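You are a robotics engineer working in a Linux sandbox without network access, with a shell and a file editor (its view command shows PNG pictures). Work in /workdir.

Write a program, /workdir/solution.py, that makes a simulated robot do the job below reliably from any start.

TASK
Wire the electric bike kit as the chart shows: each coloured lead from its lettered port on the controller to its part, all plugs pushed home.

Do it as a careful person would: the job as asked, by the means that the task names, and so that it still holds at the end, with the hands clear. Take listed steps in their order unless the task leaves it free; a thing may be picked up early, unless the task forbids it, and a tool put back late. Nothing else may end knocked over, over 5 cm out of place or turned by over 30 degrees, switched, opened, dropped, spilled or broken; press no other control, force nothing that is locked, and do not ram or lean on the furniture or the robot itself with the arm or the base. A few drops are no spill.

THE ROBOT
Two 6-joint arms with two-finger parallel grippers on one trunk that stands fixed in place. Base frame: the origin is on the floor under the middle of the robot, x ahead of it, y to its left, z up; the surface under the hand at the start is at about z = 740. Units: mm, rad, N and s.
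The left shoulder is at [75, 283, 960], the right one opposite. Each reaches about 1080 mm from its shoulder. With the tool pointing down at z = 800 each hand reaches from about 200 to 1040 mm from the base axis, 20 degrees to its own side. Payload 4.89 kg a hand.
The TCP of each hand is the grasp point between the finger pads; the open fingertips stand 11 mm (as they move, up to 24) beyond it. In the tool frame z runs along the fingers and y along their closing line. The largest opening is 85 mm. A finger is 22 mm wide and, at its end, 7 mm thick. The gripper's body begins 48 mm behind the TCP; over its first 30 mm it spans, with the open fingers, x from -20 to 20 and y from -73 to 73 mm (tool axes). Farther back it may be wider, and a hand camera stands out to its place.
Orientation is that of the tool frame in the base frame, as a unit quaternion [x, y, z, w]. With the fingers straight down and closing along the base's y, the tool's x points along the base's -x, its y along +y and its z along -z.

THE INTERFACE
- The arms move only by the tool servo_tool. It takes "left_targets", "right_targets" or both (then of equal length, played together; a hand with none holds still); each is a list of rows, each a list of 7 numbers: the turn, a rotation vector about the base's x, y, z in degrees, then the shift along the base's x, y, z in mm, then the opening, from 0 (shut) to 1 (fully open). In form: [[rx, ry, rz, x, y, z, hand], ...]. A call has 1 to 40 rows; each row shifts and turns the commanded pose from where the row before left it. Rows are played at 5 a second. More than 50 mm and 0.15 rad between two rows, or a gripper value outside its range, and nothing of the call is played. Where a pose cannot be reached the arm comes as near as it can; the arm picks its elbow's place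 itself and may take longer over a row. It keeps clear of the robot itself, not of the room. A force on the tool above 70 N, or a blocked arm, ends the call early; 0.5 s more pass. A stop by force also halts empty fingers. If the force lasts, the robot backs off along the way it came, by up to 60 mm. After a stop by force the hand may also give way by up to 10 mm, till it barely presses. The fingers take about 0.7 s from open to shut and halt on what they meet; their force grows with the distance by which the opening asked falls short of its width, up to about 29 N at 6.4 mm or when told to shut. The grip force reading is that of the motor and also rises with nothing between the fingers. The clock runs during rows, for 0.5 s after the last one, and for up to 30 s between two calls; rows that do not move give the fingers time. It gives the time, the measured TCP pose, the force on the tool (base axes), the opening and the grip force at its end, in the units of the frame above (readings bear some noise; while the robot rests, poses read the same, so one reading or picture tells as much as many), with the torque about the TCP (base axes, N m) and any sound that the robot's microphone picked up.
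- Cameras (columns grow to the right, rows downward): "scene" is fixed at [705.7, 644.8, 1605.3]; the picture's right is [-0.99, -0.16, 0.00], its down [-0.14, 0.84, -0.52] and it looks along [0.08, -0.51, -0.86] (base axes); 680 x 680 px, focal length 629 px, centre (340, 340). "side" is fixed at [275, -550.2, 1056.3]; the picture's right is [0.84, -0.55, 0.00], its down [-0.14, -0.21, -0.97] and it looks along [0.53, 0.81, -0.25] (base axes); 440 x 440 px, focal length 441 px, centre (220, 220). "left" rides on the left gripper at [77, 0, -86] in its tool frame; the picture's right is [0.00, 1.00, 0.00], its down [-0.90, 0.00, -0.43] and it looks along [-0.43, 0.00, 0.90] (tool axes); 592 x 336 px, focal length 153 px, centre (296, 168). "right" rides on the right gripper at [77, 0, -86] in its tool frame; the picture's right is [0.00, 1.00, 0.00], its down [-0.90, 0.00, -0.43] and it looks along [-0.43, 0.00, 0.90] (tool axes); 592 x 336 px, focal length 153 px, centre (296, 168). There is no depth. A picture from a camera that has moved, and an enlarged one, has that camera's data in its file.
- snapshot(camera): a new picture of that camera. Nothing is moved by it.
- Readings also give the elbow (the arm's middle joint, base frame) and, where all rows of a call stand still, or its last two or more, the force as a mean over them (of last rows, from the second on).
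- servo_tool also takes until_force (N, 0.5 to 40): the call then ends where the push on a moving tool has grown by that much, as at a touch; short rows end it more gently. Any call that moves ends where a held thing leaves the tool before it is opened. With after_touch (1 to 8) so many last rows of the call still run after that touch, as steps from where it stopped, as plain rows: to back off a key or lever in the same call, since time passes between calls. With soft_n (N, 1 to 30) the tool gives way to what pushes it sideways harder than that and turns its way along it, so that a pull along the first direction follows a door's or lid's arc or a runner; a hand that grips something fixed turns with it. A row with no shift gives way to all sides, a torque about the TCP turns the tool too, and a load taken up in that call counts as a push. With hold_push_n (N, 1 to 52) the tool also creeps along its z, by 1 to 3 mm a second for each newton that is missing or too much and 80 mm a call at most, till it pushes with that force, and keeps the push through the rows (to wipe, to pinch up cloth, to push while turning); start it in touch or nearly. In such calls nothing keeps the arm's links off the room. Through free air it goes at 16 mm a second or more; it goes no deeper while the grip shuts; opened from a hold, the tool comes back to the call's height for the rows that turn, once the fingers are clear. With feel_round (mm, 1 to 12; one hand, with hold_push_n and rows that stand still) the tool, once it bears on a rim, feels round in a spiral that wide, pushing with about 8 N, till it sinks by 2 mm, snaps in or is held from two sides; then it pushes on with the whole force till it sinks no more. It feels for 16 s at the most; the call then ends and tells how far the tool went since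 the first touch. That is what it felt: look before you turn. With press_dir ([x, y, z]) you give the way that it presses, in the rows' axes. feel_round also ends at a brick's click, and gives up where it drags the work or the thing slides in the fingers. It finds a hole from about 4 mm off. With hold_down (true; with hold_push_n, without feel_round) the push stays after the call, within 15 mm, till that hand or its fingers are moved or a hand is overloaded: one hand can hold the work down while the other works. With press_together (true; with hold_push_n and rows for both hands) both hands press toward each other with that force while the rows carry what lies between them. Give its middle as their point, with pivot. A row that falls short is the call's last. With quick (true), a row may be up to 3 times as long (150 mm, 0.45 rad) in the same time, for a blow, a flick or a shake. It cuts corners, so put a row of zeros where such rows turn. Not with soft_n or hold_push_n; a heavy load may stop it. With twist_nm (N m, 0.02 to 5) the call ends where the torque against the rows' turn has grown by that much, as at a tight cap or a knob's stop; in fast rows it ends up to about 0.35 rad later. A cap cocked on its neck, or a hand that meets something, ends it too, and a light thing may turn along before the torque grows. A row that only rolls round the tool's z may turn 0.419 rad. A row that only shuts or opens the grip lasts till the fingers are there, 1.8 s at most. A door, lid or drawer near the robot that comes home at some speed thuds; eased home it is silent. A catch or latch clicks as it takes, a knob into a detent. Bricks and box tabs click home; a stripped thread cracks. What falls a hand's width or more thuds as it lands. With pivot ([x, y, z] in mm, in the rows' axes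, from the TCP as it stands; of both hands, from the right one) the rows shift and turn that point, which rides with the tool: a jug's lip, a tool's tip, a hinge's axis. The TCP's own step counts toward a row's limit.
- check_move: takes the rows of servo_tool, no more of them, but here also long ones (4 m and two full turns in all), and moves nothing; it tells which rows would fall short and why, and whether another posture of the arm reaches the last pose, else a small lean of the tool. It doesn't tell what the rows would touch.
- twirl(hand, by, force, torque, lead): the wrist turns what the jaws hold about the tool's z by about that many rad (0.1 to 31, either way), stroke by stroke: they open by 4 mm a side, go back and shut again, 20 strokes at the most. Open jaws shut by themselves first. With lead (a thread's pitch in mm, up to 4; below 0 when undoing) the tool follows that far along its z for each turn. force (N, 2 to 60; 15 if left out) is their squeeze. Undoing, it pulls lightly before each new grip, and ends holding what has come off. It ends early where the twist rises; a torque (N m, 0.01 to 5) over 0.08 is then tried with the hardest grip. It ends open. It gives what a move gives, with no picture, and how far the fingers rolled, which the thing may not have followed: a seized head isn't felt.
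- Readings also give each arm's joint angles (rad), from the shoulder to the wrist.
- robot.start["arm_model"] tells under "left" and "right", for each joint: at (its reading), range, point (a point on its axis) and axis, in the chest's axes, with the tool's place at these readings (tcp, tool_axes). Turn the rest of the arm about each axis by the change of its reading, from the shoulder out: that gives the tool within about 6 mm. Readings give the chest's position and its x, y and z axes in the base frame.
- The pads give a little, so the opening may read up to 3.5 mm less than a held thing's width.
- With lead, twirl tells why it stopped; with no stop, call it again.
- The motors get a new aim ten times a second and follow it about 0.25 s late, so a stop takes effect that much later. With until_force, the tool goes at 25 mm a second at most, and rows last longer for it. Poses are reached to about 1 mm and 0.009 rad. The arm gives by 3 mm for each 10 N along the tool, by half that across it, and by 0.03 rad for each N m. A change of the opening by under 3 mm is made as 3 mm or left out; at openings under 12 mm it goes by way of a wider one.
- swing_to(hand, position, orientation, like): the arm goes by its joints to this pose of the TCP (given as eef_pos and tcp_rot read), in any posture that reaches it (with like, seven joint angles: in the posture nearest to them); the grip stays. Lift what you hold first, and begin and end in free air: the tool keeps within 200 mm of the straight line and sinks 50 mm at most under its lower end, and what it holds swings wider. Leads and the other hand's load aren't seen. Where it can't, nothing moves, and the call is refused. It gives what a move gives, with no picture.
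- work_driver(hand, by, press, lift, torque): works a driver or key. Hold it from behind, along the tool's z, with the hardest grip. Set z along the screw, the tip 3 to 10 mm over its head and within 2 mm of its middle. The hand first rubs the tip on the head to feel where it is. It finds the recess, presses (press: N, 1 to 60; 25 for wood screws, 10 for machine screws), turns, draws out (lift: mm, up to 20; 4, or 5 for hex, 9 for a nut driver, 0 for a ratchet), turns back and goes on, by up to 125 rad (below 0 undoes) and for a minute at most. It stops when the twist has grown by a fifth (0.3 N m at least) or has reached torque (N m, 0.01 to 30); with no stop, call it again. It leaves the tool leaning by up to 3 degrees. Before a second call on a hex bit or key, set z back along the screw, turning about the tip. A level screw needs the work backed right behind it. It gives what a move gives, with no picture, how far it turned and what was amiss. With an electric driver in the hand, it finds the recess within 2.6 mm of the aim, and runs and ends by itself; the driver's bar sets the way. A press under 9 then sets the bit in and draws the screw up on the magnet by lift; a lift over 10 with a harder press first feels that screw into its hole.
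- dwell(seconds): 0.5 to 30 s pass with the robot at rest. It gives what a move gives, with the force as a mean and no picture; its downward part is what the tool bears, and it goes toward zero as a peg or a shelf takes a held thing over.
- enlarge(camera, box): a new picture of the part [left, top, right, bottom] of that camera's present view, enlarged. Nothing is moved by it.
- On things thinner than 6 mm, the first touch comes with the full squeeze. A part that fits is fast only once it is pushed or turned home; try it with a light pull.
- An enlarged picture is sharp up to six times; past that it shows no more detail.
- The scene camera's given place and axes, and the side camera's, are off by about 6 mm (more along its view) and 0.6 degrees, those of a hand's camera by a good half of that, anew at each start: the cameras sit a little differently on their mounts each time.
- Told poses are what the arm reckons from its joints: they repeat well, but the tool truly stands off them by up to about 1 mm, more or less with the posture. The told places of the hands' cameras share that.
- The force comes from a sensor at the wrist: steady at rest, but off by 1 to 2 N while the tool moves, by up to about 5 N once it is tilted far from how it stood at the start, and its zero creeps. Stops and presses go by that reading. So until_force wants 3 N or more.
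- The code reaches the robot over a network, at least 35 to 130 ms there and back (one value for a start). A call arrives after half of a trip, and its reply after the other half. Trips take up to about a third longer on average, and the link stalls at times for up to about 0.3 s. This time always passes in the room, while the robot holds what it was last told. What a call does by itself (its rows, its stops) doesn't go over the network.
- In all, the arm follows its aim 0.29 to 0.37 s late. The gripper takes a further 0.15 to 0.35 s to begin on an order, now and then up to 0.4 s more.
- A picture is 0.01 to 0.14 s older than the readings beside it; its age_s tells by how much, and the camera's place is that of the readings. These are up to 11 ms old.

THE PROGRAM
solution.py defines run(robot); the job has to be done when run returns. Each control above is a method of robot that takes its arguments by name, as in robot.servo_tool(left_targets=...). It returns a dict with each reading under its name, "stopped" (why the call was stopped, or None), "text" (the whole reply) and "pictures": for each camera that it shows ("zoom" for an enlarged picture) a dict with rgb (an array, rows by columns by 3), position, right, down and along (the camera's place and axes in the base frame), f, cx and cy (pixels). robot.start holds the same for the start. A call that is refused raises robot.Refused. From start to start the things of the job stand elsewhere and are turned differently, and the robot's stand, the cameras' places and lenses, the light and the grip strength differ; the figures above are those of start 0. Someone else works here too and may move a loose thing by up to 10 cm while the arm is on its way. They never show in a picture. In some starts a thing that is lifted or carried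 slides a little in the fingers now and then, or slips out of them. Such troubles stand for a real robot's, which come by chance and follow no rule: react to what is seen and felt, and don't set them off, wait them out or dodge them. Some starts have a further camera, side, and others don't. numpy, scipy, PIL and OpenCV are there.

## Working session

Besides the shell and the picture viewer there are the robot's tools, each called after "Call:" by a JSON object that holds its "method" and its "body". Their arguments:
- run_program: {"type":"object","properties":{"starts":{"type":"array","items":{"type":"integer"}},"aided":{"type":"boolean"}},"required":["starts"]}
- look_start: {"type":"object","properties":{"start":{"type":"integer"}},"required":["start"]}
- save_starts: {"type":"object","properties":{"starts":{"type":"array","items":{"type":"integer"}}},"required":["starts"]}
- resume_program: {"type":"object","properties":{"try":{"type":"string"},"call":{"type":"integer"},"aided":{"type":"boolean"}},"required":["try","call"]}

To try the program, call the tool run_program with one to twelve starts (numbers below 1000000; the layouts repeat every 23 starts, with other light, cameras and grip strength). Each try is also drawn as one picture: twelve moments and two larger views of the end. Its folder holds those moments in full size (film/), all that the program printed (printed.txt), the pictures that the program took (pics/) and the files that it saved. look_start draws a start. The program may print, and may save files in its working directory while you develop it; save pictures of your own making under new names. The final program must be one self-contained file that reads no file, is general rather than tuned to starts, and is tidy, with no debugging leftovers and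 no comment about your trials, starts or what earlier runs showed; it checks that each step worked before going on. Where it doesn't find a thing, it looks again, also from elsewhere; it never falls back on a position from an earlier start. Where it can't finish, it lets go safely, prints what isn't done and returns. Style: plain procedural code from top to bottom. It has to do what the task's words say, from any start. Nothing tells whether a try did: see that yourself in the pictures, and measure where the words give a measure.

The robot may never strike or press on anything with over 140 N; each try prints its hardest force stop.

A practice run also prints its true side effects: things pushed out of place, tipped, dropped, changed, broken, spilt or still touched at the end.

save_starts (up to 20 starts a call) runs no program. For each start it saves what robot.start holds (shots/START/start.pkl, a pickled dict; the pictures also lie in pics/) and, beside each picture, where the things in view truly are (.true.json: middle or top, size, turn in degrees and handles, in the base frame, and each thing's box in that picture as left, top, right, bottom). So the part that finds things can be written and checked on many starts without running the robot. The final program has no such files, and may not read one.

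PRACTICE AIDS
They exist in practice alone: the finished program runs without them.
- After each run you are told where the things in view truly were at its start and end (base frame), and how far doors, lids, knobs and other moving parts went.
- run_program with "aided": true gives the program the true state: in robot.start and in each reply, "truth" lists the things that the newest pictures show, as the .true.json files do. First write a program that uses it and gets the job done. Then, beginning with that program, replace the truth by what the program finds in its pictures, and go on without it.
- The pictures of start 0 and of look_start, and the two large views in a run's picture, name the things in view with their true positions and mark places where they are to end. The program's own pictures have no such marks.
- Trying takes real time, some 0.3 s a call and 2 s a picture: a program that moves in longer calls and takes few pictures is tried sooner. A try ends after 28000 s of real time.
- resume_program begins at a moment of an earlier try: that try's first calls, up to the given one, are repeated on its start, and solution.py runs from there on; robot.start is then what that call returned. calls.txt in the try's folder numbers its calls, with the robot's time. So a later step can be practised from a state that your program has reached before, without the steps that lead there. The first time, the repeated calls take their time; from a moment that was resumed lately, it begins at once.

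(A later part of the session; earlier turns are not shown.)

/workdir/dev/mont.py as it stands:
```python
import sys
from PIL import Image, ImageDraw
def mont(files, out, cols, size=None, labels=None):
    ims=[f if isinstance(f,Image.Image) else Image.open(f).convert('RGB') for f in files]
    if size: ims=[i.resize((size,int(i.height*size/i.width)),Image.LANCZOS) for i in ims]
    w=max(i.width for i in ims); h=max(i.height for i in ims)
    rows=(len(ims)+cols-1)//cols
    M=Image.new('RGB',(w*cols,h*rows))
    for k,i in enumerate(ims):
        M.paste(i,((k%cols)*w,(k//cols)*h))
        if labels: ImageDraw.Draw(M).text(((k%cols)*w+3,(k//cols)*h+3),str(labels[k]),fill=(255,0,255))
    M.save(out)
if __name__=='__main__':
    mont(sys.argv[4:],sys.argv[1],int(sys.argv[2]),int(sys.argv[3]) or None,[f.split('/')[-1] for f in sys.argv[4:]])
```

View /workdir/v/sd.png

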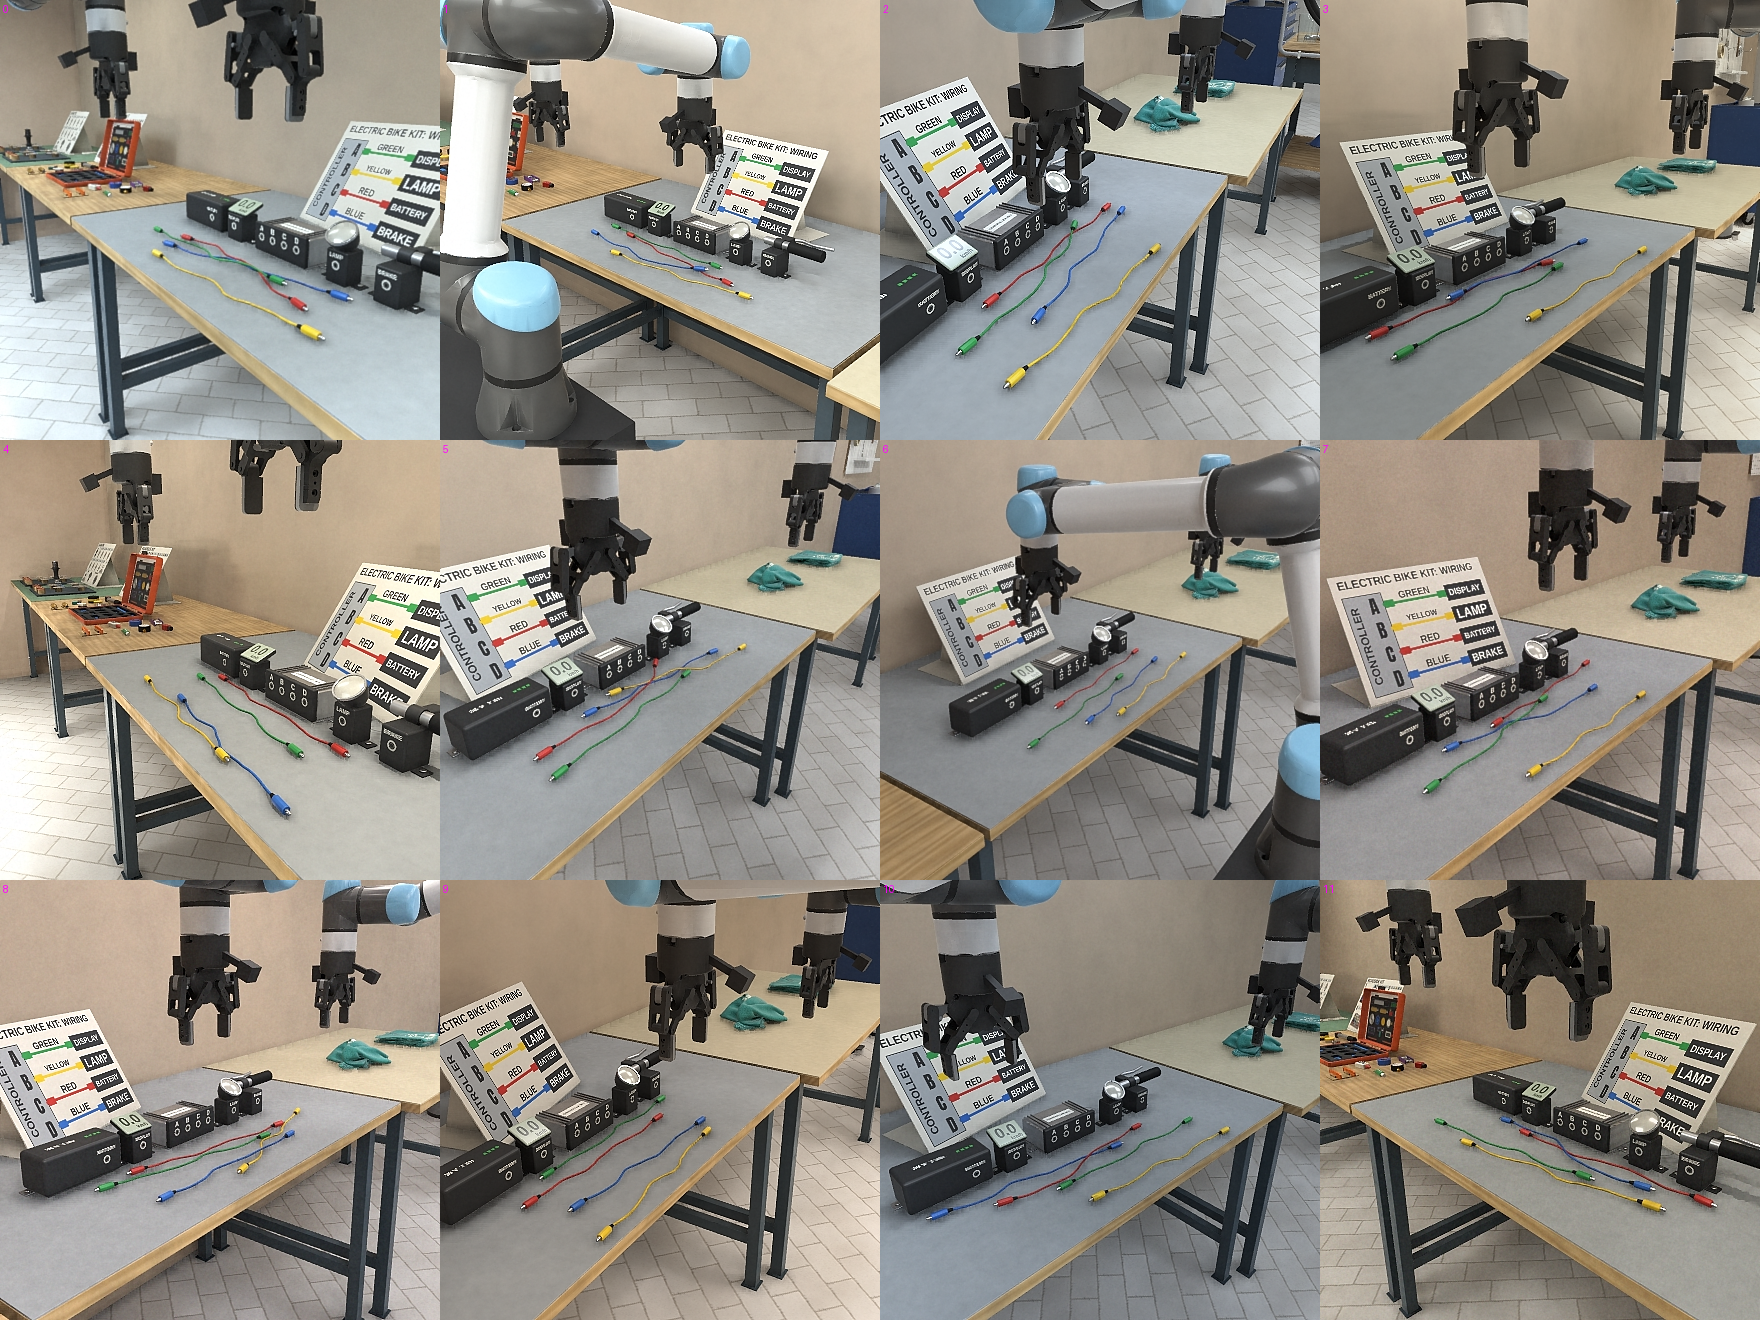

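```bash
cd /workdir; cat > dev/base.py <<'E'
import numpy as np, cv2, time, pickle
from scipy.spatial.transform import Rotation as Rot
DOWN = np.array([[-1.,0,0],[0,1,0],[0,0,-1]])
def rot(axis,deg): return Rot.from_rotvec(np.radians(deg)*np.array(axis,float)).as_matrix()
def pose(r,h): return np.array(r[h+'_eef_pos'],float), Rot.from_quat(r[h+'_tcp_rot']).as_matrix()
def rows_to(p0,R0,p1,R1,op,step=40,astep=7.5,n=None):
    rv=np.degrees(Rot.from_matrix(R1@R0.T).as_rotvec()); d=np.array(p1)-p0
    n=n or int(max(1,np.ceil(np.linalg.norm(d)/step),np.ceil(np.linalg.norm(rv)/astep)))
    return [list(map(float,[*(rv/n),*(d/n),op]))]*n
def go(robot,r,h,p,R,op,**kw):
    p0,R0=pose(r,h)
    r=robot.servo_tool(**{h+'_targets':rows_to(p0,R0,p,R,op)},**kw)
    return r
E
cat dev/base.py > solution.py; cat >> solution.py <<'E'
def run(robot):
    r=robot.start
    t=time.time()
    r=go(robot,r,'left',[600,450,1000],DOWN,1)
    print(time.time()-t, r['text'], list(r['pictures']), list(r))
    for p,R in [([760,50,900],DOWN),([790,50,800],DOWN),([790,50,790],rot([0,1,0],-30)@DOWN),([790,-110,790],rot([0,1,0],-30)@DOWN),([730,-84,790],rot([0,0,1],-90)@DOWN)]:
        t=time.time()
        r=go(robot,r,'right',p,R,1)
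        print(time.time()-t, r['text'], list(r['pictures']))
        t=time.time()
        s=robot.snapshot(camera='right')
        print(time.time()-t,s['text'], list(s['pictures']),list(s))
        t=time.time()
        s=robot.enlarge(camera='right',box=[196,100,396,270])
        print(time.time()-t,s['text'], {k:(v if k!='rgb' else v.shape) for k,v in s['pictures']['zoom'].items()})
        s=robot.enlarge(camera='right',box=[246,150,346,250])
        print(s['text'], {k:(v if k!='rgb' else v.shape) for k,v in s['pictures']['zoom'].items()})
    r=go(robot,r,'right',[700,-100,950],DOWN,1)
E
```

```text
(no output)
```

Call:
{"method": "run_program", "body": {"starts": [0], "aided": true}}

```text
start 0: the program ran to its end; ended at 16 s after 22 calls; force stops 0; side effects: none; picture: runs/003_start0/film.png
truly, at the start (base frame, mm): green lead middle [743.0, 218.0, 747.0]; green plug middle [731.0, 427.0, 746.0], turned -177.0 degrees; green plug middle [765.0, 9.0, 746.0], turned -174.0 degrees; yellow lead middle [665.0, 49.0, 742.0]; yellow plug middle [648.0, 258.0, 746.0], turned 5.0 degrees; yellow plug middle [682.0, -160.0, 746.0], turned 5.0 degrees; red lead middle [764.0, 122.0, 744.0]; red plug middle [759.0, 328.0, 746.0], turned 13.0 degrees; red plug middle [730.0, -84.0, 746.0], turned -7.0 degrees; blue lead middle [763.0, 106.0, 742.0]; blue plug middle [700.0, 305.0, 746.0], turned 17.0 degrees; blue plug middle [808.0, -98.0, 746.0], turned 12.0 degrees
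truly, at the end (base frame, mm): green lead middle [743.0, 218.0, 747.0]; green plug middle [731.0, 427.0, 746.0], turned -177.0 degrees; green plug middle [765.0, 9.0, 746.0], turned -174.0 degrees; yellow lead middle [665.0, 49.0, 742.0]; yellow plug middle [648.0, 258.0, 746.0], turned 5.0 degrees; yellow plug middle [682.0, -160.0, 746.0], turned 5.0 degrees; red lead middle [764.0, 122.0, 744.0]; red plug middle [759.0, 328.0, 746.0], turned 13.0 degrees; red plug middle [730.0, -84.0, 746.0], turned -7.0 degrees; blue lead middle [763.0, 106.0, 742.0]; blue plug middle [700.0, 305.0, 746.0], turned 17.0 degrees; blue plug middle [808.0, -98.0, 746.0], turned 12.0 degrees
ight_gripper_force: 0.1
right_joint angles: [0.272, 0.846, 0.0, 1.559, 2.915, 1.703, 0.232]
right_elbow: [364.9, -326.9, 1241.8]
right joints allow a turn about the tool's z of: [2.793, -3.142]
chest position: [-0.1, -0.2, 959.9]
chest axes: [[1.0, -0.0001, 0.0], [0.0001, 1.0, 0.0001], [0.0, -0.0001, 1.0]] []
0.5410709381103516 taken ['right'] ['stopped', 'text', 'taken', 'truth', 'pictures']
0.4069344997406006 1.98 times; it has an f, cx and cy of its own {'position': array([ 678. , -111. ,  826.1]), 'right': array([-0.0055,  1.    , -0.0023]), 'down': array([0.5672, 0.005 , 0.8236]), 'along': array([ 0.8236,  0.0033, -0.5672]), 'f': 302.3, 'cx': 296.0, 'cy': 134.4, 'age_s': 0.087, 'rgb': (336, 592, 3)}
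3.36 times; it has an f, cx and cy of its own {'position': array([ 678. , -110.7,  826.1]), 'right': array([-0.0053,  1.    , -0.0026]), 'down': array([0.5673, 0.0053, 0.8235]), 'along': array([ 0.8235,  0.0029, -0.5673]), 'f': 514.0, 'cx': 296.0, 'cy': 60.5, 'age_s': 0.091, 'rgb': (336, 592, 3)}
1.6505637168884277 time_s: 12.1
left_eef_pos: [599.8, 450.1, 999.9]
left_tcp_rot: [-0.001, 1.0, 0.0, 0.0]
left_force: [0.8, 0.3, 0.0]
left_wrist_torque: [-0.04, 0.12, 0.0]
left_opening: 85.2
left_gripper_force: 0.1
left_joint angles: [-0.305, 0.136, 0.0, 1.798, 1.934, 1.571, -0.304]
left_elbow: [117.1, 430.9, 1380.9]
right_eef_pos: [729.6, -83.4, 790.5]
right_tcp_rot: [0.709, 0.705, -0.002, 0.001]
right_force: [-0.1, 0.0, 0.0]
right_wrist_torque: [0.01, 0.0, 0.01]
right_opening: 85.2
right_gripper_force: 0.0
right_joint angles: [0.286, 0.822, 0.0, 1.335, 2.154, 1.574, 1.862]
right_elbow: [355.9, -325.0, 1250.0]
right joints allow a turn about the tool's z of: [1.047, -4.887]
chest position: [-0.1, -0.1, 959.9]
chest axes: [[1.0, 0.0, 0.0], [0.0, 1.0, 0.0], [0.0, 0.0, 1.0]] []
0.7904684543609619 taken ['right'] ['stopped', 'text', 'taken', 'truth', 'pictures']
0.4658169746398926 1.98 times; it has an f, cx and cy of its own {'position': array([728.4,  -6.7, 875.9]), 'right': array([ 1.    , -0.0036, -0.0031]), 'down': array([-0.0018, -0.9007,  0.4343]), 'along': array([-0.0043, -0.4343, -0.9007]), 'f': 302.3, 'cx': 296.0, 'cy': 134.4, 'age_s': 0.101, 'rgb': (336, 592, 3)}
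3.36 times; it has an f, cx and cy of its own {'position': array([728.4,  -6.7, 876. ]), 'right': array([ 1.    , -0.0032, -0.0031]), 'down': array([-0.0015, -0.9008,  0.4342]), 'along': array([-0.0042, -0.4342, -0.9008]), 'f': 514.0, 'cx': 296.0, 'cy': 60.5, 'age_s': 0.104, 'rgb': (336, 592, 3)}
```

```bash
cd /workdir; ls runs/003_start0 runs/003_start0/pics; cat runs/003_start0/calls.txt | cut -c1-200; head -60 runs/003_start0/printed.txt; python3 dev/mont.py v/a.png 3 0 $(ls runs/003_start0/pics/*.png | grep -v 000_)
```

```text
runs/003_start0:
calls.txt
film
film.png
pics
printed.txt
solution.py

runs/003_start0/pics:
000_left.json
000_left.png
000_right.json
000_right.png
000_scene.json
000_scene.png
000_side.json
000_side.png
003_right.json
003_right.png
004_zoom.json
004_zoom.png
005_zoom.json
005_zoom.png
008_right.json
008_right.png
009_zoom.json
009_zoom.png
010_zoom.json
010_zoom.png
012_right.json
012_right.png
013_zoom.json
013_zoom.png
014_zoom.json
014_zoom.png
016_right.json
016_right.png
017_zoom.json
017_zoom.png
018_zoom.json
018_zoom.png
021_right.json
021_right.png
022_zoom.json
022_zoom.png
023_zoom.json
023_zoom.png
1 1.3 s servo_tool
2 3.6 s servo_tool
3 3.6 s snapshot
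4 3.7 s enlarge
5 3.8 s enlarge
6 5.0 s servo_tool
7 5.1 s snapshot
8 5.2 s enlarge
9 5.2 s enlarge
10 6.9 s servo_tool
11 7.0 s snapshot
12 7.0 s enlarge
13 7.1 s enlarge
14 8.6 s servo_tool
15 8.6 s snapshot
16 8.7 s enlarge
17 8.8 s enlarge
18 12.1 s servo_tool
19 12.1 s snapshot
20 12.2 s enlarge
21 12.2 s enlarge
22 15.5 s servo_tool
0.8732967376708984 time_s: 1.3
left_eef_pos: [600.1, 450.7, 999.7]
left_tcp_rot: [-0.001, 1.0, -0.001, 0.0]
left_force: [-0.2, 0.2, -0.3]
left_wrist_torque: [-0.03, -0.05, 0.02]
left_opening: 85.2
left_gripper_force: 0.0
left_joint angles: [-0.309, 0.136, 0.0, 1.798, 1.934, 1.569, -0.307]
left_elbow: [117.1, 430.9, 1380.9]
right_eef_pos: [610.4, -140.6, 1044.1]
right_tcp_rot: [0.0, 1.0, 0.001, 0.0]
right_force: [0.5, 0.1, -0.1]
right_wrist_torque: [0.0, 0.07, 0.01]
right_opening: 85.2
right_gripper_force: 0.0
right_joint angles: [0.25, 0.284, 0.0, 1.496, 1.78, 1.569, 0.25]
right_elbow: [174.0, -384.1, 1368.0]
left joints allow a turn about the tool's z of: [2.618, -3.316]
chest position: [-0.1, -0.1, 959.9]
chest axes: [[1.0, 0.0, 0.0], [0.0, 1.0, 0.0], [0.0, 0.0, 1.0]] [] ['stopped', 'text', 'time_s', 'left_eef_pos', 'left_tcp_rot', 'left_force', 'left_wrist_torque', 'left_opening', 'left_gripper_force', 'left_joint angles', 'left_elbow', 'right_eef_pos', 'right_tcp_rot', 'right_force', 'right_wrist_torque', 'right_opening', 'right_gripper_force', 'right_joint angles', 'right_elbow', "left joints allow a turn about the tool's z of", 'chest position', 'chest axes', 'truth', 'pictures']
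1.1132683753967285 time_s: 3.6
left_eef_pos: [599.8, 450.1, 1000.0]
left_tcp_rot: [-0.001, 1.0, 0.001, 0.0]
left_force: [0.1, 0.2, 0.2]
left_wrist_torque: [-0.04, 0.03, -0.02]
left_opening: 85.2
left_gripper_force: 0.1
left_joint angles: [-0.305, 0.136, 0.0, 1.798, 1.934, 1.573, -0.304]
left_elbow: [117.1, 430.9, 1380.9]
right_eef_pos: [759.6, 49.9, 900.5]
right_tcp_rot: [-0.001, 1.0, 0.0, -0.001]
right_force: [0.1, 0.0, 0.3]
right_wrist_torque: [0.02, 0.02, 0.01]
right_opening: 85.2
right_gripper_force: 0.1
right_joint angles: [0.431, 0.951, 0.0, 0.784, 1.733, 1.571, 0.431]
right_elbow: [371.0, -268.9, 1206.9]
right joints allow a turn about the tool's z of: [2.618, -3.491]
chest position: [-0.3, -0.0, 959.9]
chest axes: [[1.0, 0.0001, 0.0002], [-0.0001, 1.0, 0.0], [-0.0002, 0.0, 1.0]] []
0.5505795478820801 taken ['right'] ['stopped', 'text', 'taken', 'truth', 'pictures']
0.4709343910217285 1.98 times; it has an f, cx and cy of its own {'position': array([681.6,  49.8, 985.7]), 'right': array([-0.0021,  1.    , -0.0017]), 'down': array([0.904 , 0.0026, 0.4276]), 'along': array([ 4.276e-01, -7.000e-04, -9.040e-01]), 'f': 302.3, 'cx': 296.0, 'cy': 134.4, 'age_s': 0.087, 'rgb': (336, 592, 3)}
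3.36 times; it has an f, cx and cy of its own {'position': array([681.6,  49.6, 985.7]), 'right': array([-0.002 ,  1.    , -0.0013]), 'down': array([0.9038, 0.0024, 0.4279]), 'along': array([ 4.279e-01, -3.000e-04, -9.038e-01]), 'f': 514.0, 'cx': 296.0, 'cy': 60.5, 'age_s': 0.114, 'rgb': (336, 592, 3)}
0.6243066787719727 time_s: 5.0
left_eef_pos: [600.0, 449.9, 999.8]
left_tcp_rot: [-0.001, 1.0, 0.0, 0.0]
left_force: [0.4, 0.1, -0.1]
left_wrist_torque: [-0.02, 0.05, 0.0]
left_opening: 85.2
left_gripper_force: 0.1
left_joint angles: [-0.305, 0.136, 0.0, 1.798, 1.934, 1.571, -0.304]
left_elbow: [117.1, 430.9, 1380.9]
right_eef_pos: [790.3, 50.0, 800.0]
right_tcp_rot: [0.0, 1.0, 0.0, -0.001]
right_force: [-0.5, 0.0, 0.8]
right_wrist_torque: [0.0, -0.07, 0.01]
right_opening: 85.2
right_gripper_force: 0.0
right_joint angles: [0.417, 1.112, 0.0, 0.733, 1.845, 1.569, 0.415]
right_elbow: [406.0, -259.2, 1147.9]
```

View /workdir/v/a.png

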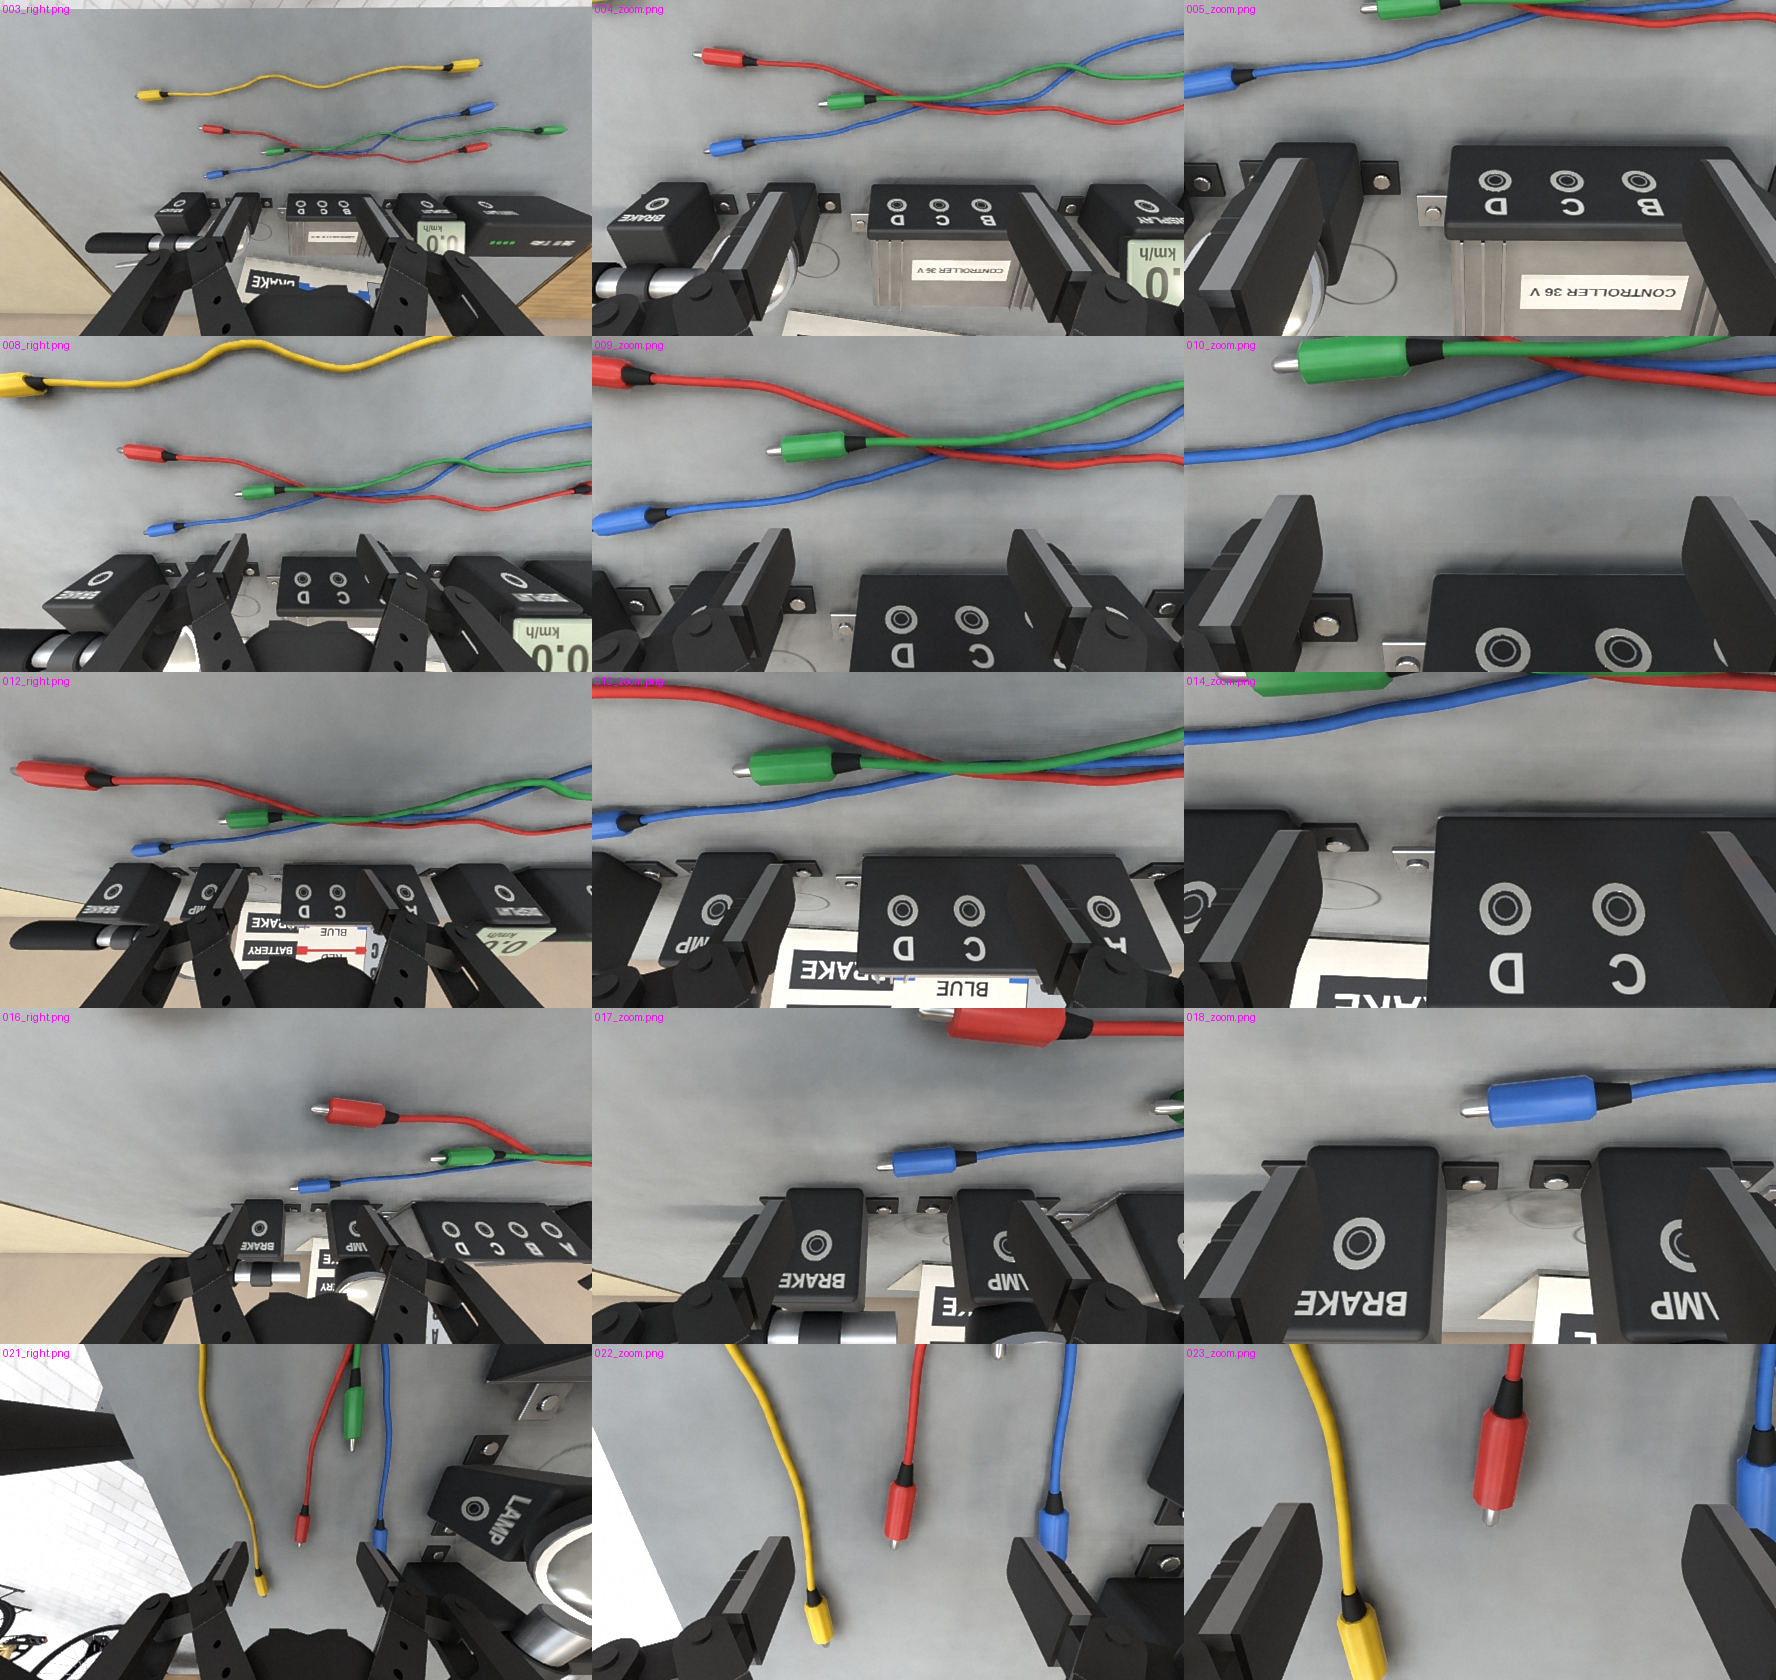

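```bash
cd /workdir; cat >> dev/base.py <<'E'
def proj(c,P):
    d=np.asarray(P,float)-c['position']
    z=d@c['along']
    return np.stack([c['cx']+c['f']*(d@c['right'])/z, c['cy']+c['f']*(d@c['down'])/z],-1)
def ray(c,uv):
    uv=np.asarray(uv,float)
    return c['along']+((uv[...,0]-c['cx'])/c['f'])[...,None]*c['right']+((uv[...,1]-c['cy'])/c['f'])[...,None]*c['down']
def campose(r,h):
    p,R=pose(r,h)
    return dict(position=p+R@[77,0,-86],right=R@[0,1,0],down=R@[-.9033,0,-.429],along=R@[-.429,0,.9033],f=153.,cx=296.,cy=168.)
def zoom(robot,r,h,P,k=6):
    u,v=proj(campose(r,h),P); w,hh=296/k,168/k
    u=np.clip(u,w,592-w); v=np.clip(v,hh,336-hh)
    return robot.enlarge(camera=h,box=[int(u-w),int(v-hh),int(u+w),int(v+hh)])['pictures']['zoom']
E
cat > dev/ld.py <<'E'
import json, numpy as np
from PIL import Image
def ld(f):
    f=f.replace('.png','')
    c=json.load(open(f+'.json'))
    for k in ('position','right','down','along'): c[k]=np.array(c[k],float)
    c['rgb']=np.array(Image.open(f+'.png').convert('RGB'))
    return c
E
python3 - <<'E'
import sys; sys.path.insert(0,'dev')
from base import *; from ld import *
def tri(obs):
    A=np.zeros((3,3));b=np.zeros(3)
    for c,uv in obs:
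        d=ray(c,uv);d/=np.linalg.norm(d);M=np.eye(3)-np.outer(d,d);A+=M;b+=M@c['position']
    return np.linalg.solve(A,b)
p='runs/003_start0/pics/'
a,b=ld(p+'005_zoom'),ld(p+'014_zoom')
print(tri([(a,(1495-1184,180)),(b,(1505-1184,908-672))]),tri([(a,(1566-1184,181)),(b,(1618-1184,908-672))]))
a,b=ld(p+'004_zoom'),ld(p+'018_zoom')
print(tri([(a,(660-592,203)),(b,(1358-1184,1243-1008))]))
E
cat dev/base.py > solution.py; cat >> solution.py <<'E'
def run(robot):
    r=robot.start
    h='right'
    Rz=rot([0,0,1],-90)
    # plug from above
    for p,R in [([682,-160-70,860],Rz@DOWN),([682,-160-70,775],Rz@DOWN)]:
        r=go(robot,r,h,p,R,1)
    zoom(robot,r,h,[682,-160,746])
    r=go(robot,r,h,[682,-160-77,800],rot([0,0,1],-85)@DOWN,1)
    r=go(robot,r,h,[682,-160,800],rot([0,0,1],-85)@DOWN,1)
    zoom(robot,r,h,[682,-160,746])
    # table touch
    for tilt in (0,25):
        R=Rz@rot([0,1,0],-tilt)@DOWN
        for op in (13/85,30/85):
            r=go(robot,r,h,[720,-230,775],R,op)
            r=robot.servo_tool(right_targets=[[0,0,0,0,0,0,op]]*4)
            r=robot.servo_tool(right_targets=[[0,0,0,0,0,-1,op]]*25,until_force=4)
            print(tilt,op,r['stopped'],r['right_eef_pos'],r['right_force'],r['right_opening'],r['time_s'])
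            r=robot.servo_tool(right_targets=[[0,0,0,0,0,0,op]]*3)
            print(r['right_eef_pos'],r['right_force'])
    r=go(robot,r,h,[720,-230,800],R,1)
    R=rot([0,0,1],-85)@rot([0,1,0],-25)@DOWN
    r=go(robot,r,h,[682,-150,790],R,.4)
    zoom(robot,r,h,[682,-160,746])
    robot.snapshot(camera='right')
E
```

```text
[845.67979722  57.03509291 778.83272428] [846.34989976  92.91431816 778.58975025]
[ 846.88519375 -148.0086973   777.13137012]
```

Call:
{"method": "run_program", "body": {"starts": [0], "aided": true}}

```text
start 0: the program ran to its end; ended at 40 s after 26 calls; force stops 0; side effects: none; picture: runs/004_start0/film.png
truly, at the start (base frame, mm): green lead middle [743.0, 218.0, 747.0]; green plug middle [731.0, 427.0, 746.0], turned -177.0 degrees; green plug middle [765.0, 9.0, 746.0], turned -174.0 degrees; yellow lead middle [665.0, 49.0, 742.0]; yellow plug middle [648.0, 258.0, 746.0], turned 5.0 degrees; yellow plug middle [682.0, -160.0, 746.0], turned 5.0 degrees; red lead middle [764.0, 122.0, 744.0]; red plug middle [759.0, 328.0, 746.0], turned 13.0 degrees; red plug middle [730.0, -84.0, 746.0], turned -7.0 degrees; blue lead middle [763.0, 106.0, 742.0]; blue plug middle [700.0, 305.0, 746.0], turned 17.0 degrees; blue plug middle [808.0, -98.0, 746.0], turned 12.0 degrees
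truly, at the end (base frame, mm): green lead middle [743.0, 218.0, 747.0]; green plug middle [731.0, 427.0, 746.0], turned -177.0 degrees; green plug middle [765.0, 9.0, 746.0], turned -174.0 degrees; yellow lead middle [665.0, 49.0, 742.0]; yellow plug middle [648.0, 258.0, 746.0], turned 5.0 degrees; yellow plug middle [682.0, -160.0, 746.0], turned 5.0 degrees; red lead middle [764.0, 122.0, 744.0]; red plug middle [759.0, 328.0, 746.0], turned 13.0 degrees; red plug middle [730.0, -84.0, 746.0], turned -7.0 degrees; blue lead middle [763.0, 106.0, 742.0]; blue plug middle [700.0, 305.0, 746.0], turned 17.0 degrees; blue plug middle [808.0, -98.0, 746.0], turned 12.0 degrees
0 0.15294117647058825 stopped in row 14 (right hand): the force on the tool changed by as much as was asked; the commanded pose now lies on the row's line, as far along as the tool got [720.6, -230.5, 764.8] [-0.8, 0.0, 1.5] 13.2 13.4
[720.6, -230.6, 764.8] [-0.6, 0.3, 0.8]
0 0.35294117647058826 stopped in row 14 (right hand): the force on the tool changed by as much as was asked; the commanded pose now lies on the row's line, as far along as the tool got [719.6, -230.1, 763.8] [-0.2, 0.0, 1.4] 30.4 21.0
[719.6, -230.0, 763.8] [-0.5, 0.2, 0.8]
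25 0.15294117647058825 stopped in row 12 (right hand): the force on the tool changed by as much as was asked; the commanded pose now lies on the row's line, as far along as the tool got [720.1, -229.2, 766.8] [2.0, 0.0, 3.1] 13.6 28.1
[720.2, -229.3, 766.8] [2.4, -0.4, 2.2]
25 0.35294117647058826 stopped in row 11 (right hand): the force on the tool changed by as much as was asked; the commanded pose now lies on the row's line, as far along as the tool got [719.9, -230.2, 766.2] [2.1, -0.5, 2.2] 30.4 35.1
[719.9, -230.2, 766.2] [1.7, -0.2, 2.0]
```

```bash
cd /workdir; python3 dev/mont.py v/a.png 2 900 $(ls runs/004_start0/pics/*.png | grep -v 000_)
```

```text
(no output)
```

View /workdir/v/a.png

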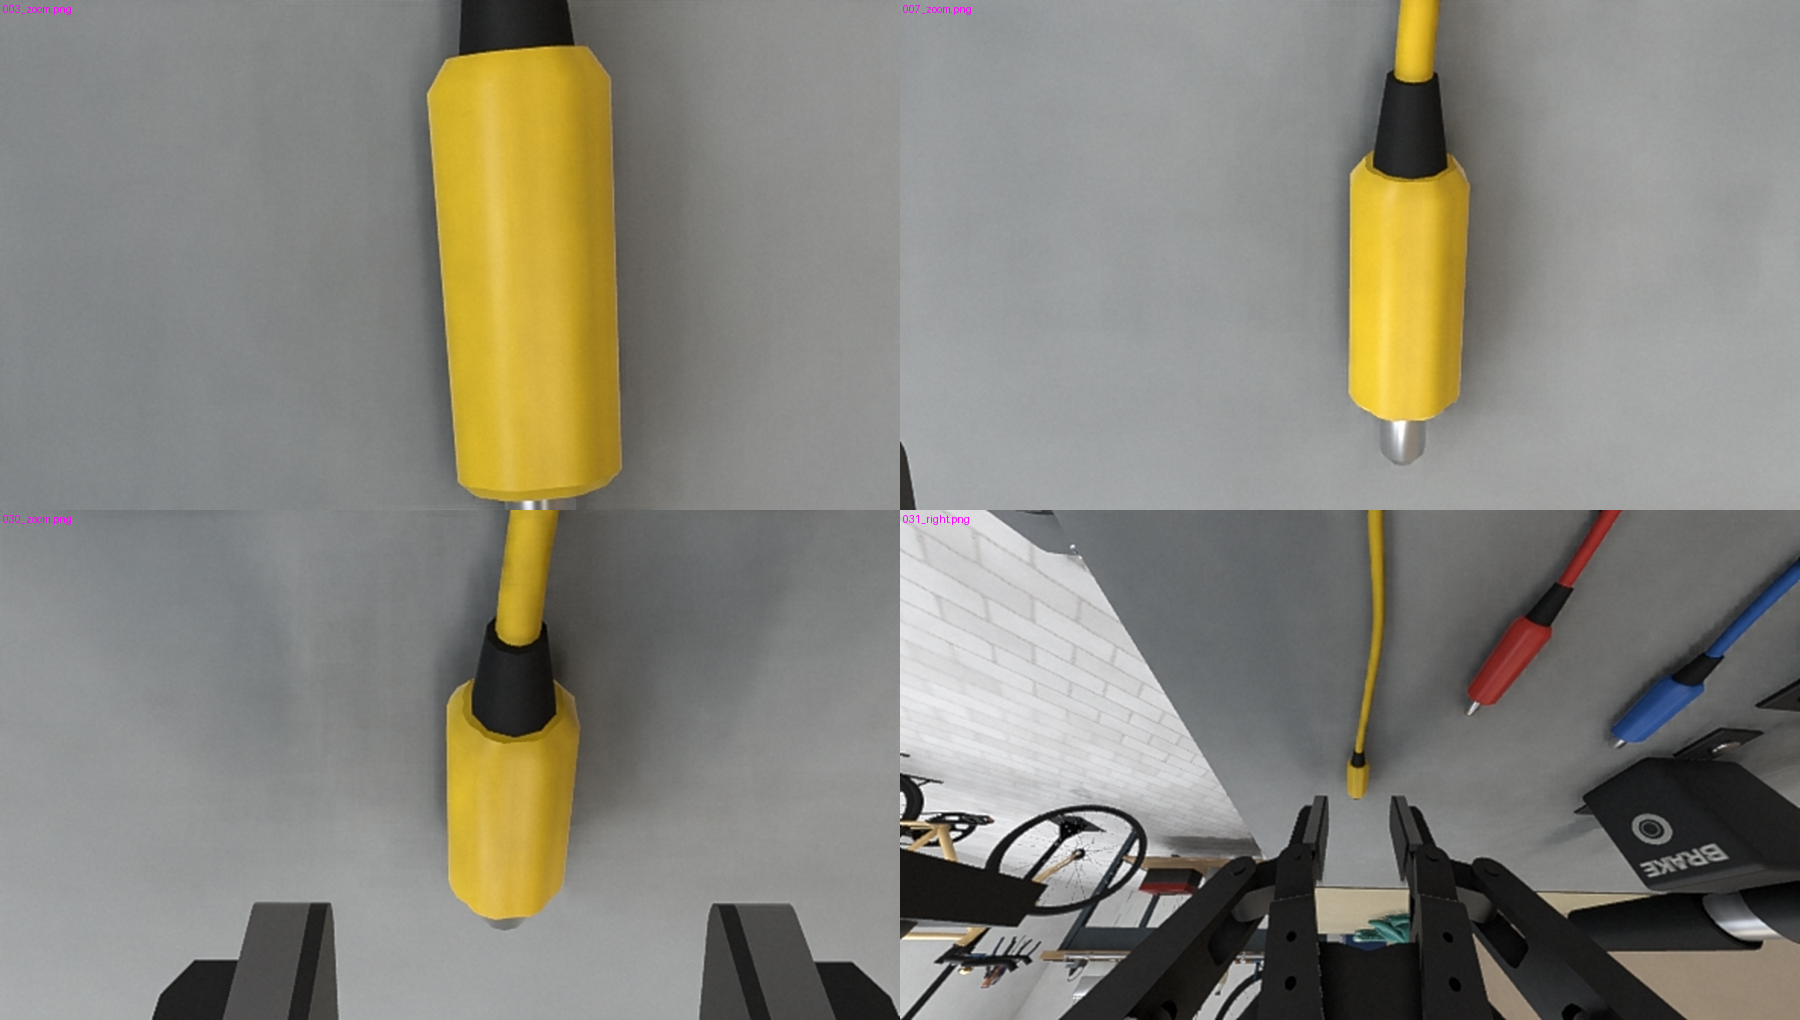

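```bash
cd /workdir; cat dev/base.py > solution.py; cat >> solution.py <<'E'
def T(yaw,tilt): return rot([0,0,1],yaw)@rot([0,1,0],-tilt)@DOWN
def run(robot):
    r=robot.start
    r=go(robot,r,'left',[600,450,1000],DOWN,1)
    h='right'
    r=go(robot,r,h,[730,-40,900],T(0,45),1)
    robot.snapshot(camera=h)
    for y in (-150,-60,60,130): zoom(robot,r,h,[846,y,778],4)
    zoom(robot,r,h,[1050,50,900],2)
    for p in ([800,60,800],[800,90,800],[760,60,800],[800,60,830]):
        r=go(robot,r,h,p,T(0,25),1)
        r=robot.dwell(seconds=.5)
        zoom(robot,r,h,[846,75,778],5)
    r=go(robot,r,h,[740,-40,850],T(0,22),1)
    R=T(-85,22); a=rot([0,0,1],-85)@[1,0,0]
    c=np.array([682,-160,746.5]); p=c-8.5*a+[0,0,21.5]
    r=go(robot,r,h,p+[0,0,50],R,.35)
    r=go(robot,r,h,p,R,.35)
    zoom(robot,r,h,c)
    r=robot.servo_tool(right_targets=[[0,0,0,0,0,0,0]]*2)
    print(r['text'])
    zoom(robot,r,h,c)
    r=go(robot,r,h,p+[0,0,60],R,0)
    zoom(robot,r,h,c+[0,0,60])
    R=T(0,22)
    r=go(robot,r,h,[770,-60,820],R,0)
    print(r['text'])
    robot.snapshot(camera=h)
    robot.snapshot(camera='scene')
    robot.snapshot(camera='side')
    r=go(robot,r,h,[780,-50,799.5],R,0)
    zoom(robot,r,h,[810,-50,778])
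    robot.snapshot(camera=h)
E
```

```text
(no output)
```

Call:
{"method": "run_program", "body": {"starts": [0], "aided": true}}

```text
start 0: the program ran to its end; ended at 25 s after 35 calls; force stops 0; side effects: ebike yellow lead b is still touched; picture: runs/005_start0/film.png
truly, at the start (base frame, mm): green lead middle [743.0, 218.0, 747.0]; green plug middle [731.0, 427.0, 746.0], turned -177.0 degrees; green plug middle [765.0, 9.0, 746.0], turned -174.0 degrees; yellow lead middle [665.0, 49.0, 742.0]; yellow plug middle [648.0, 258.0, 746.0], turned 5.0 degrees; yellow plug middle [682.0, -160.0, 746.0], turned 5.0 degrees; red lead middle [764.0, 122.0, 744.0]; red plug middle [759.0, 328.0, 746.0], turned 13.0 degrees; red plug middle [730.0, -84.0, 746.0], turned -7.0 degrees; blue lead middle [763.0, 106.0, 742.0]; blue plug middle [700.0, 305.0, 746.0], turned 17.0 degrees; blue plug middle [808.0, -98.0, 746.0], turned 12.0 degrees
truly, at the end (base frame, mm): green lead middle [743.0, 218.0, 747.0]; green plug middle [731.0, 427.0, 746.0], turned -177.0 degrees; green plug middle [765.0, 9.0, 746.0], turned -174.0 degrees; yellow lead middle [667.0, 58.0, 750.0]; yellow plug middle [647.0, 253.0, 746.0], turned 8.0 degrees; yellow plug middle [789.0, -51.0, 778.0], turned 89.0 degrees; red lead middle [764.0, 122.0, 744.0]; red plug middle [759.0, 328.0, 746.0], turned 13.0 degrees; red plug middle [730.0, -84.0, 746.0], turned -7.0 degrees; blue lead middle [763.0, 106.0, 742.0]; blue plug middle [700.0, 305.0, 746.0], turned 17.0 degrees; blue plug middle [808.0, -98.0, 746.0], turned 12.0 degrees; wiring chart middle [1171.0, 107.0, 873.0], turned -102.0 degrees
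time_s: 19.8
left_eef_pos: [600.2, 450.0, 1000.0]
left_tcp_rot: [-0.001, 1.0, 0.0, 0.0]
left_force: [0.5, -0.2, -0.4]
left_mean force: [0.4, 0.03, -0.3]
left_wrist_torque: [0.03, 0.07, 0.0]
left_opening: 85.2
left_gripper_force: 0.0
left_joint angles: [-0.305, 0.136, 0.0, 1.798, 1.932, 1.571, -0.304]
left_elbow: [117.1, 430.9, 1380.9]
right_eef_pos: [680.6, -150.9, 767.2]
right_tcp_rot: [0.662, 0.725, -0.129, 0.14]
right_force: [1.6, -0.4, 2.4]
right_mean force: [1.57, -0.35, 2.23]
right_wrist_torque: [0.2, 0.26, -0.13]
right_opening: 12.8
right_gripper_force: 28.8
right_joint angles: [0.34, 0.791, 0.0, 1.496, 2.187, 1.939, 1.838]
right_elbow: [341.9, -313.0, 1259.0]
right joints allow a turn about the tool's z of: [1.222, -4.887]
chest position: [-0.1, -0.1, 959.9]
chest axes: [[1.0, 0.0, 0.0], [0.0, 1.0, 0.0], [0.0, 0.0, 1.0]]
time_s: 24.1
left_eef_pos: [600.1, 450.0, 1000.1]
left_tcp_rot: [-0.001, 1.0, 0.0, 0.0]
left_force: [0.5, -0.5, -0.2]
left_wrist_torque: [0.07, 0.08, -0.01]
left_opening: 85.2
left_gripper_force: 0.1
left_joint angles: [-0.305, 0.136, 0.0, 1.798, 1.932, 1.571, -0.304]
left_elbow: [117.1, 430.9, 1380.9]
right_eef_pos: [770.6, -59.5, 820.2]
right_tcp_rot: [0.002, 0.981, 0.002, 0.194]
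right_force: [-0.5, 1.2, -1.1]
right_wrist_torque: [-0.13, -0.13, -0.09]
right_opening: 13.2
right_gripper_force: 28.4
right_joint angles: [0.339, 0.803, 0.0, 1.452, 2.627, 1.693, 0.319]
right_elbow: [345.9, -312.1, 1255.0]
right joints allow a turn about the tool's z of: [2.618, -3.316]
chest position: [-0.1, -0.2, 959.9]
chest axes: [[1.0, 0.0001, 0.0], [-0.0001, 1.0, 0.0001], [0.0, -0.0001, 1.0]]
```

```bash
cd /workdir; python3 dev/mont.py v/a.png 3 0 $(ls runs/005_start0/pics/*.png | grep -v 000_ | grep -v -e scene -e side); python3 dev/mont.py v/b.png 2 680 $(ls runs/005_start0/pics/*.png | grep -v 000_ | grep  -e scene -e side)
```

```text
(no output)
```

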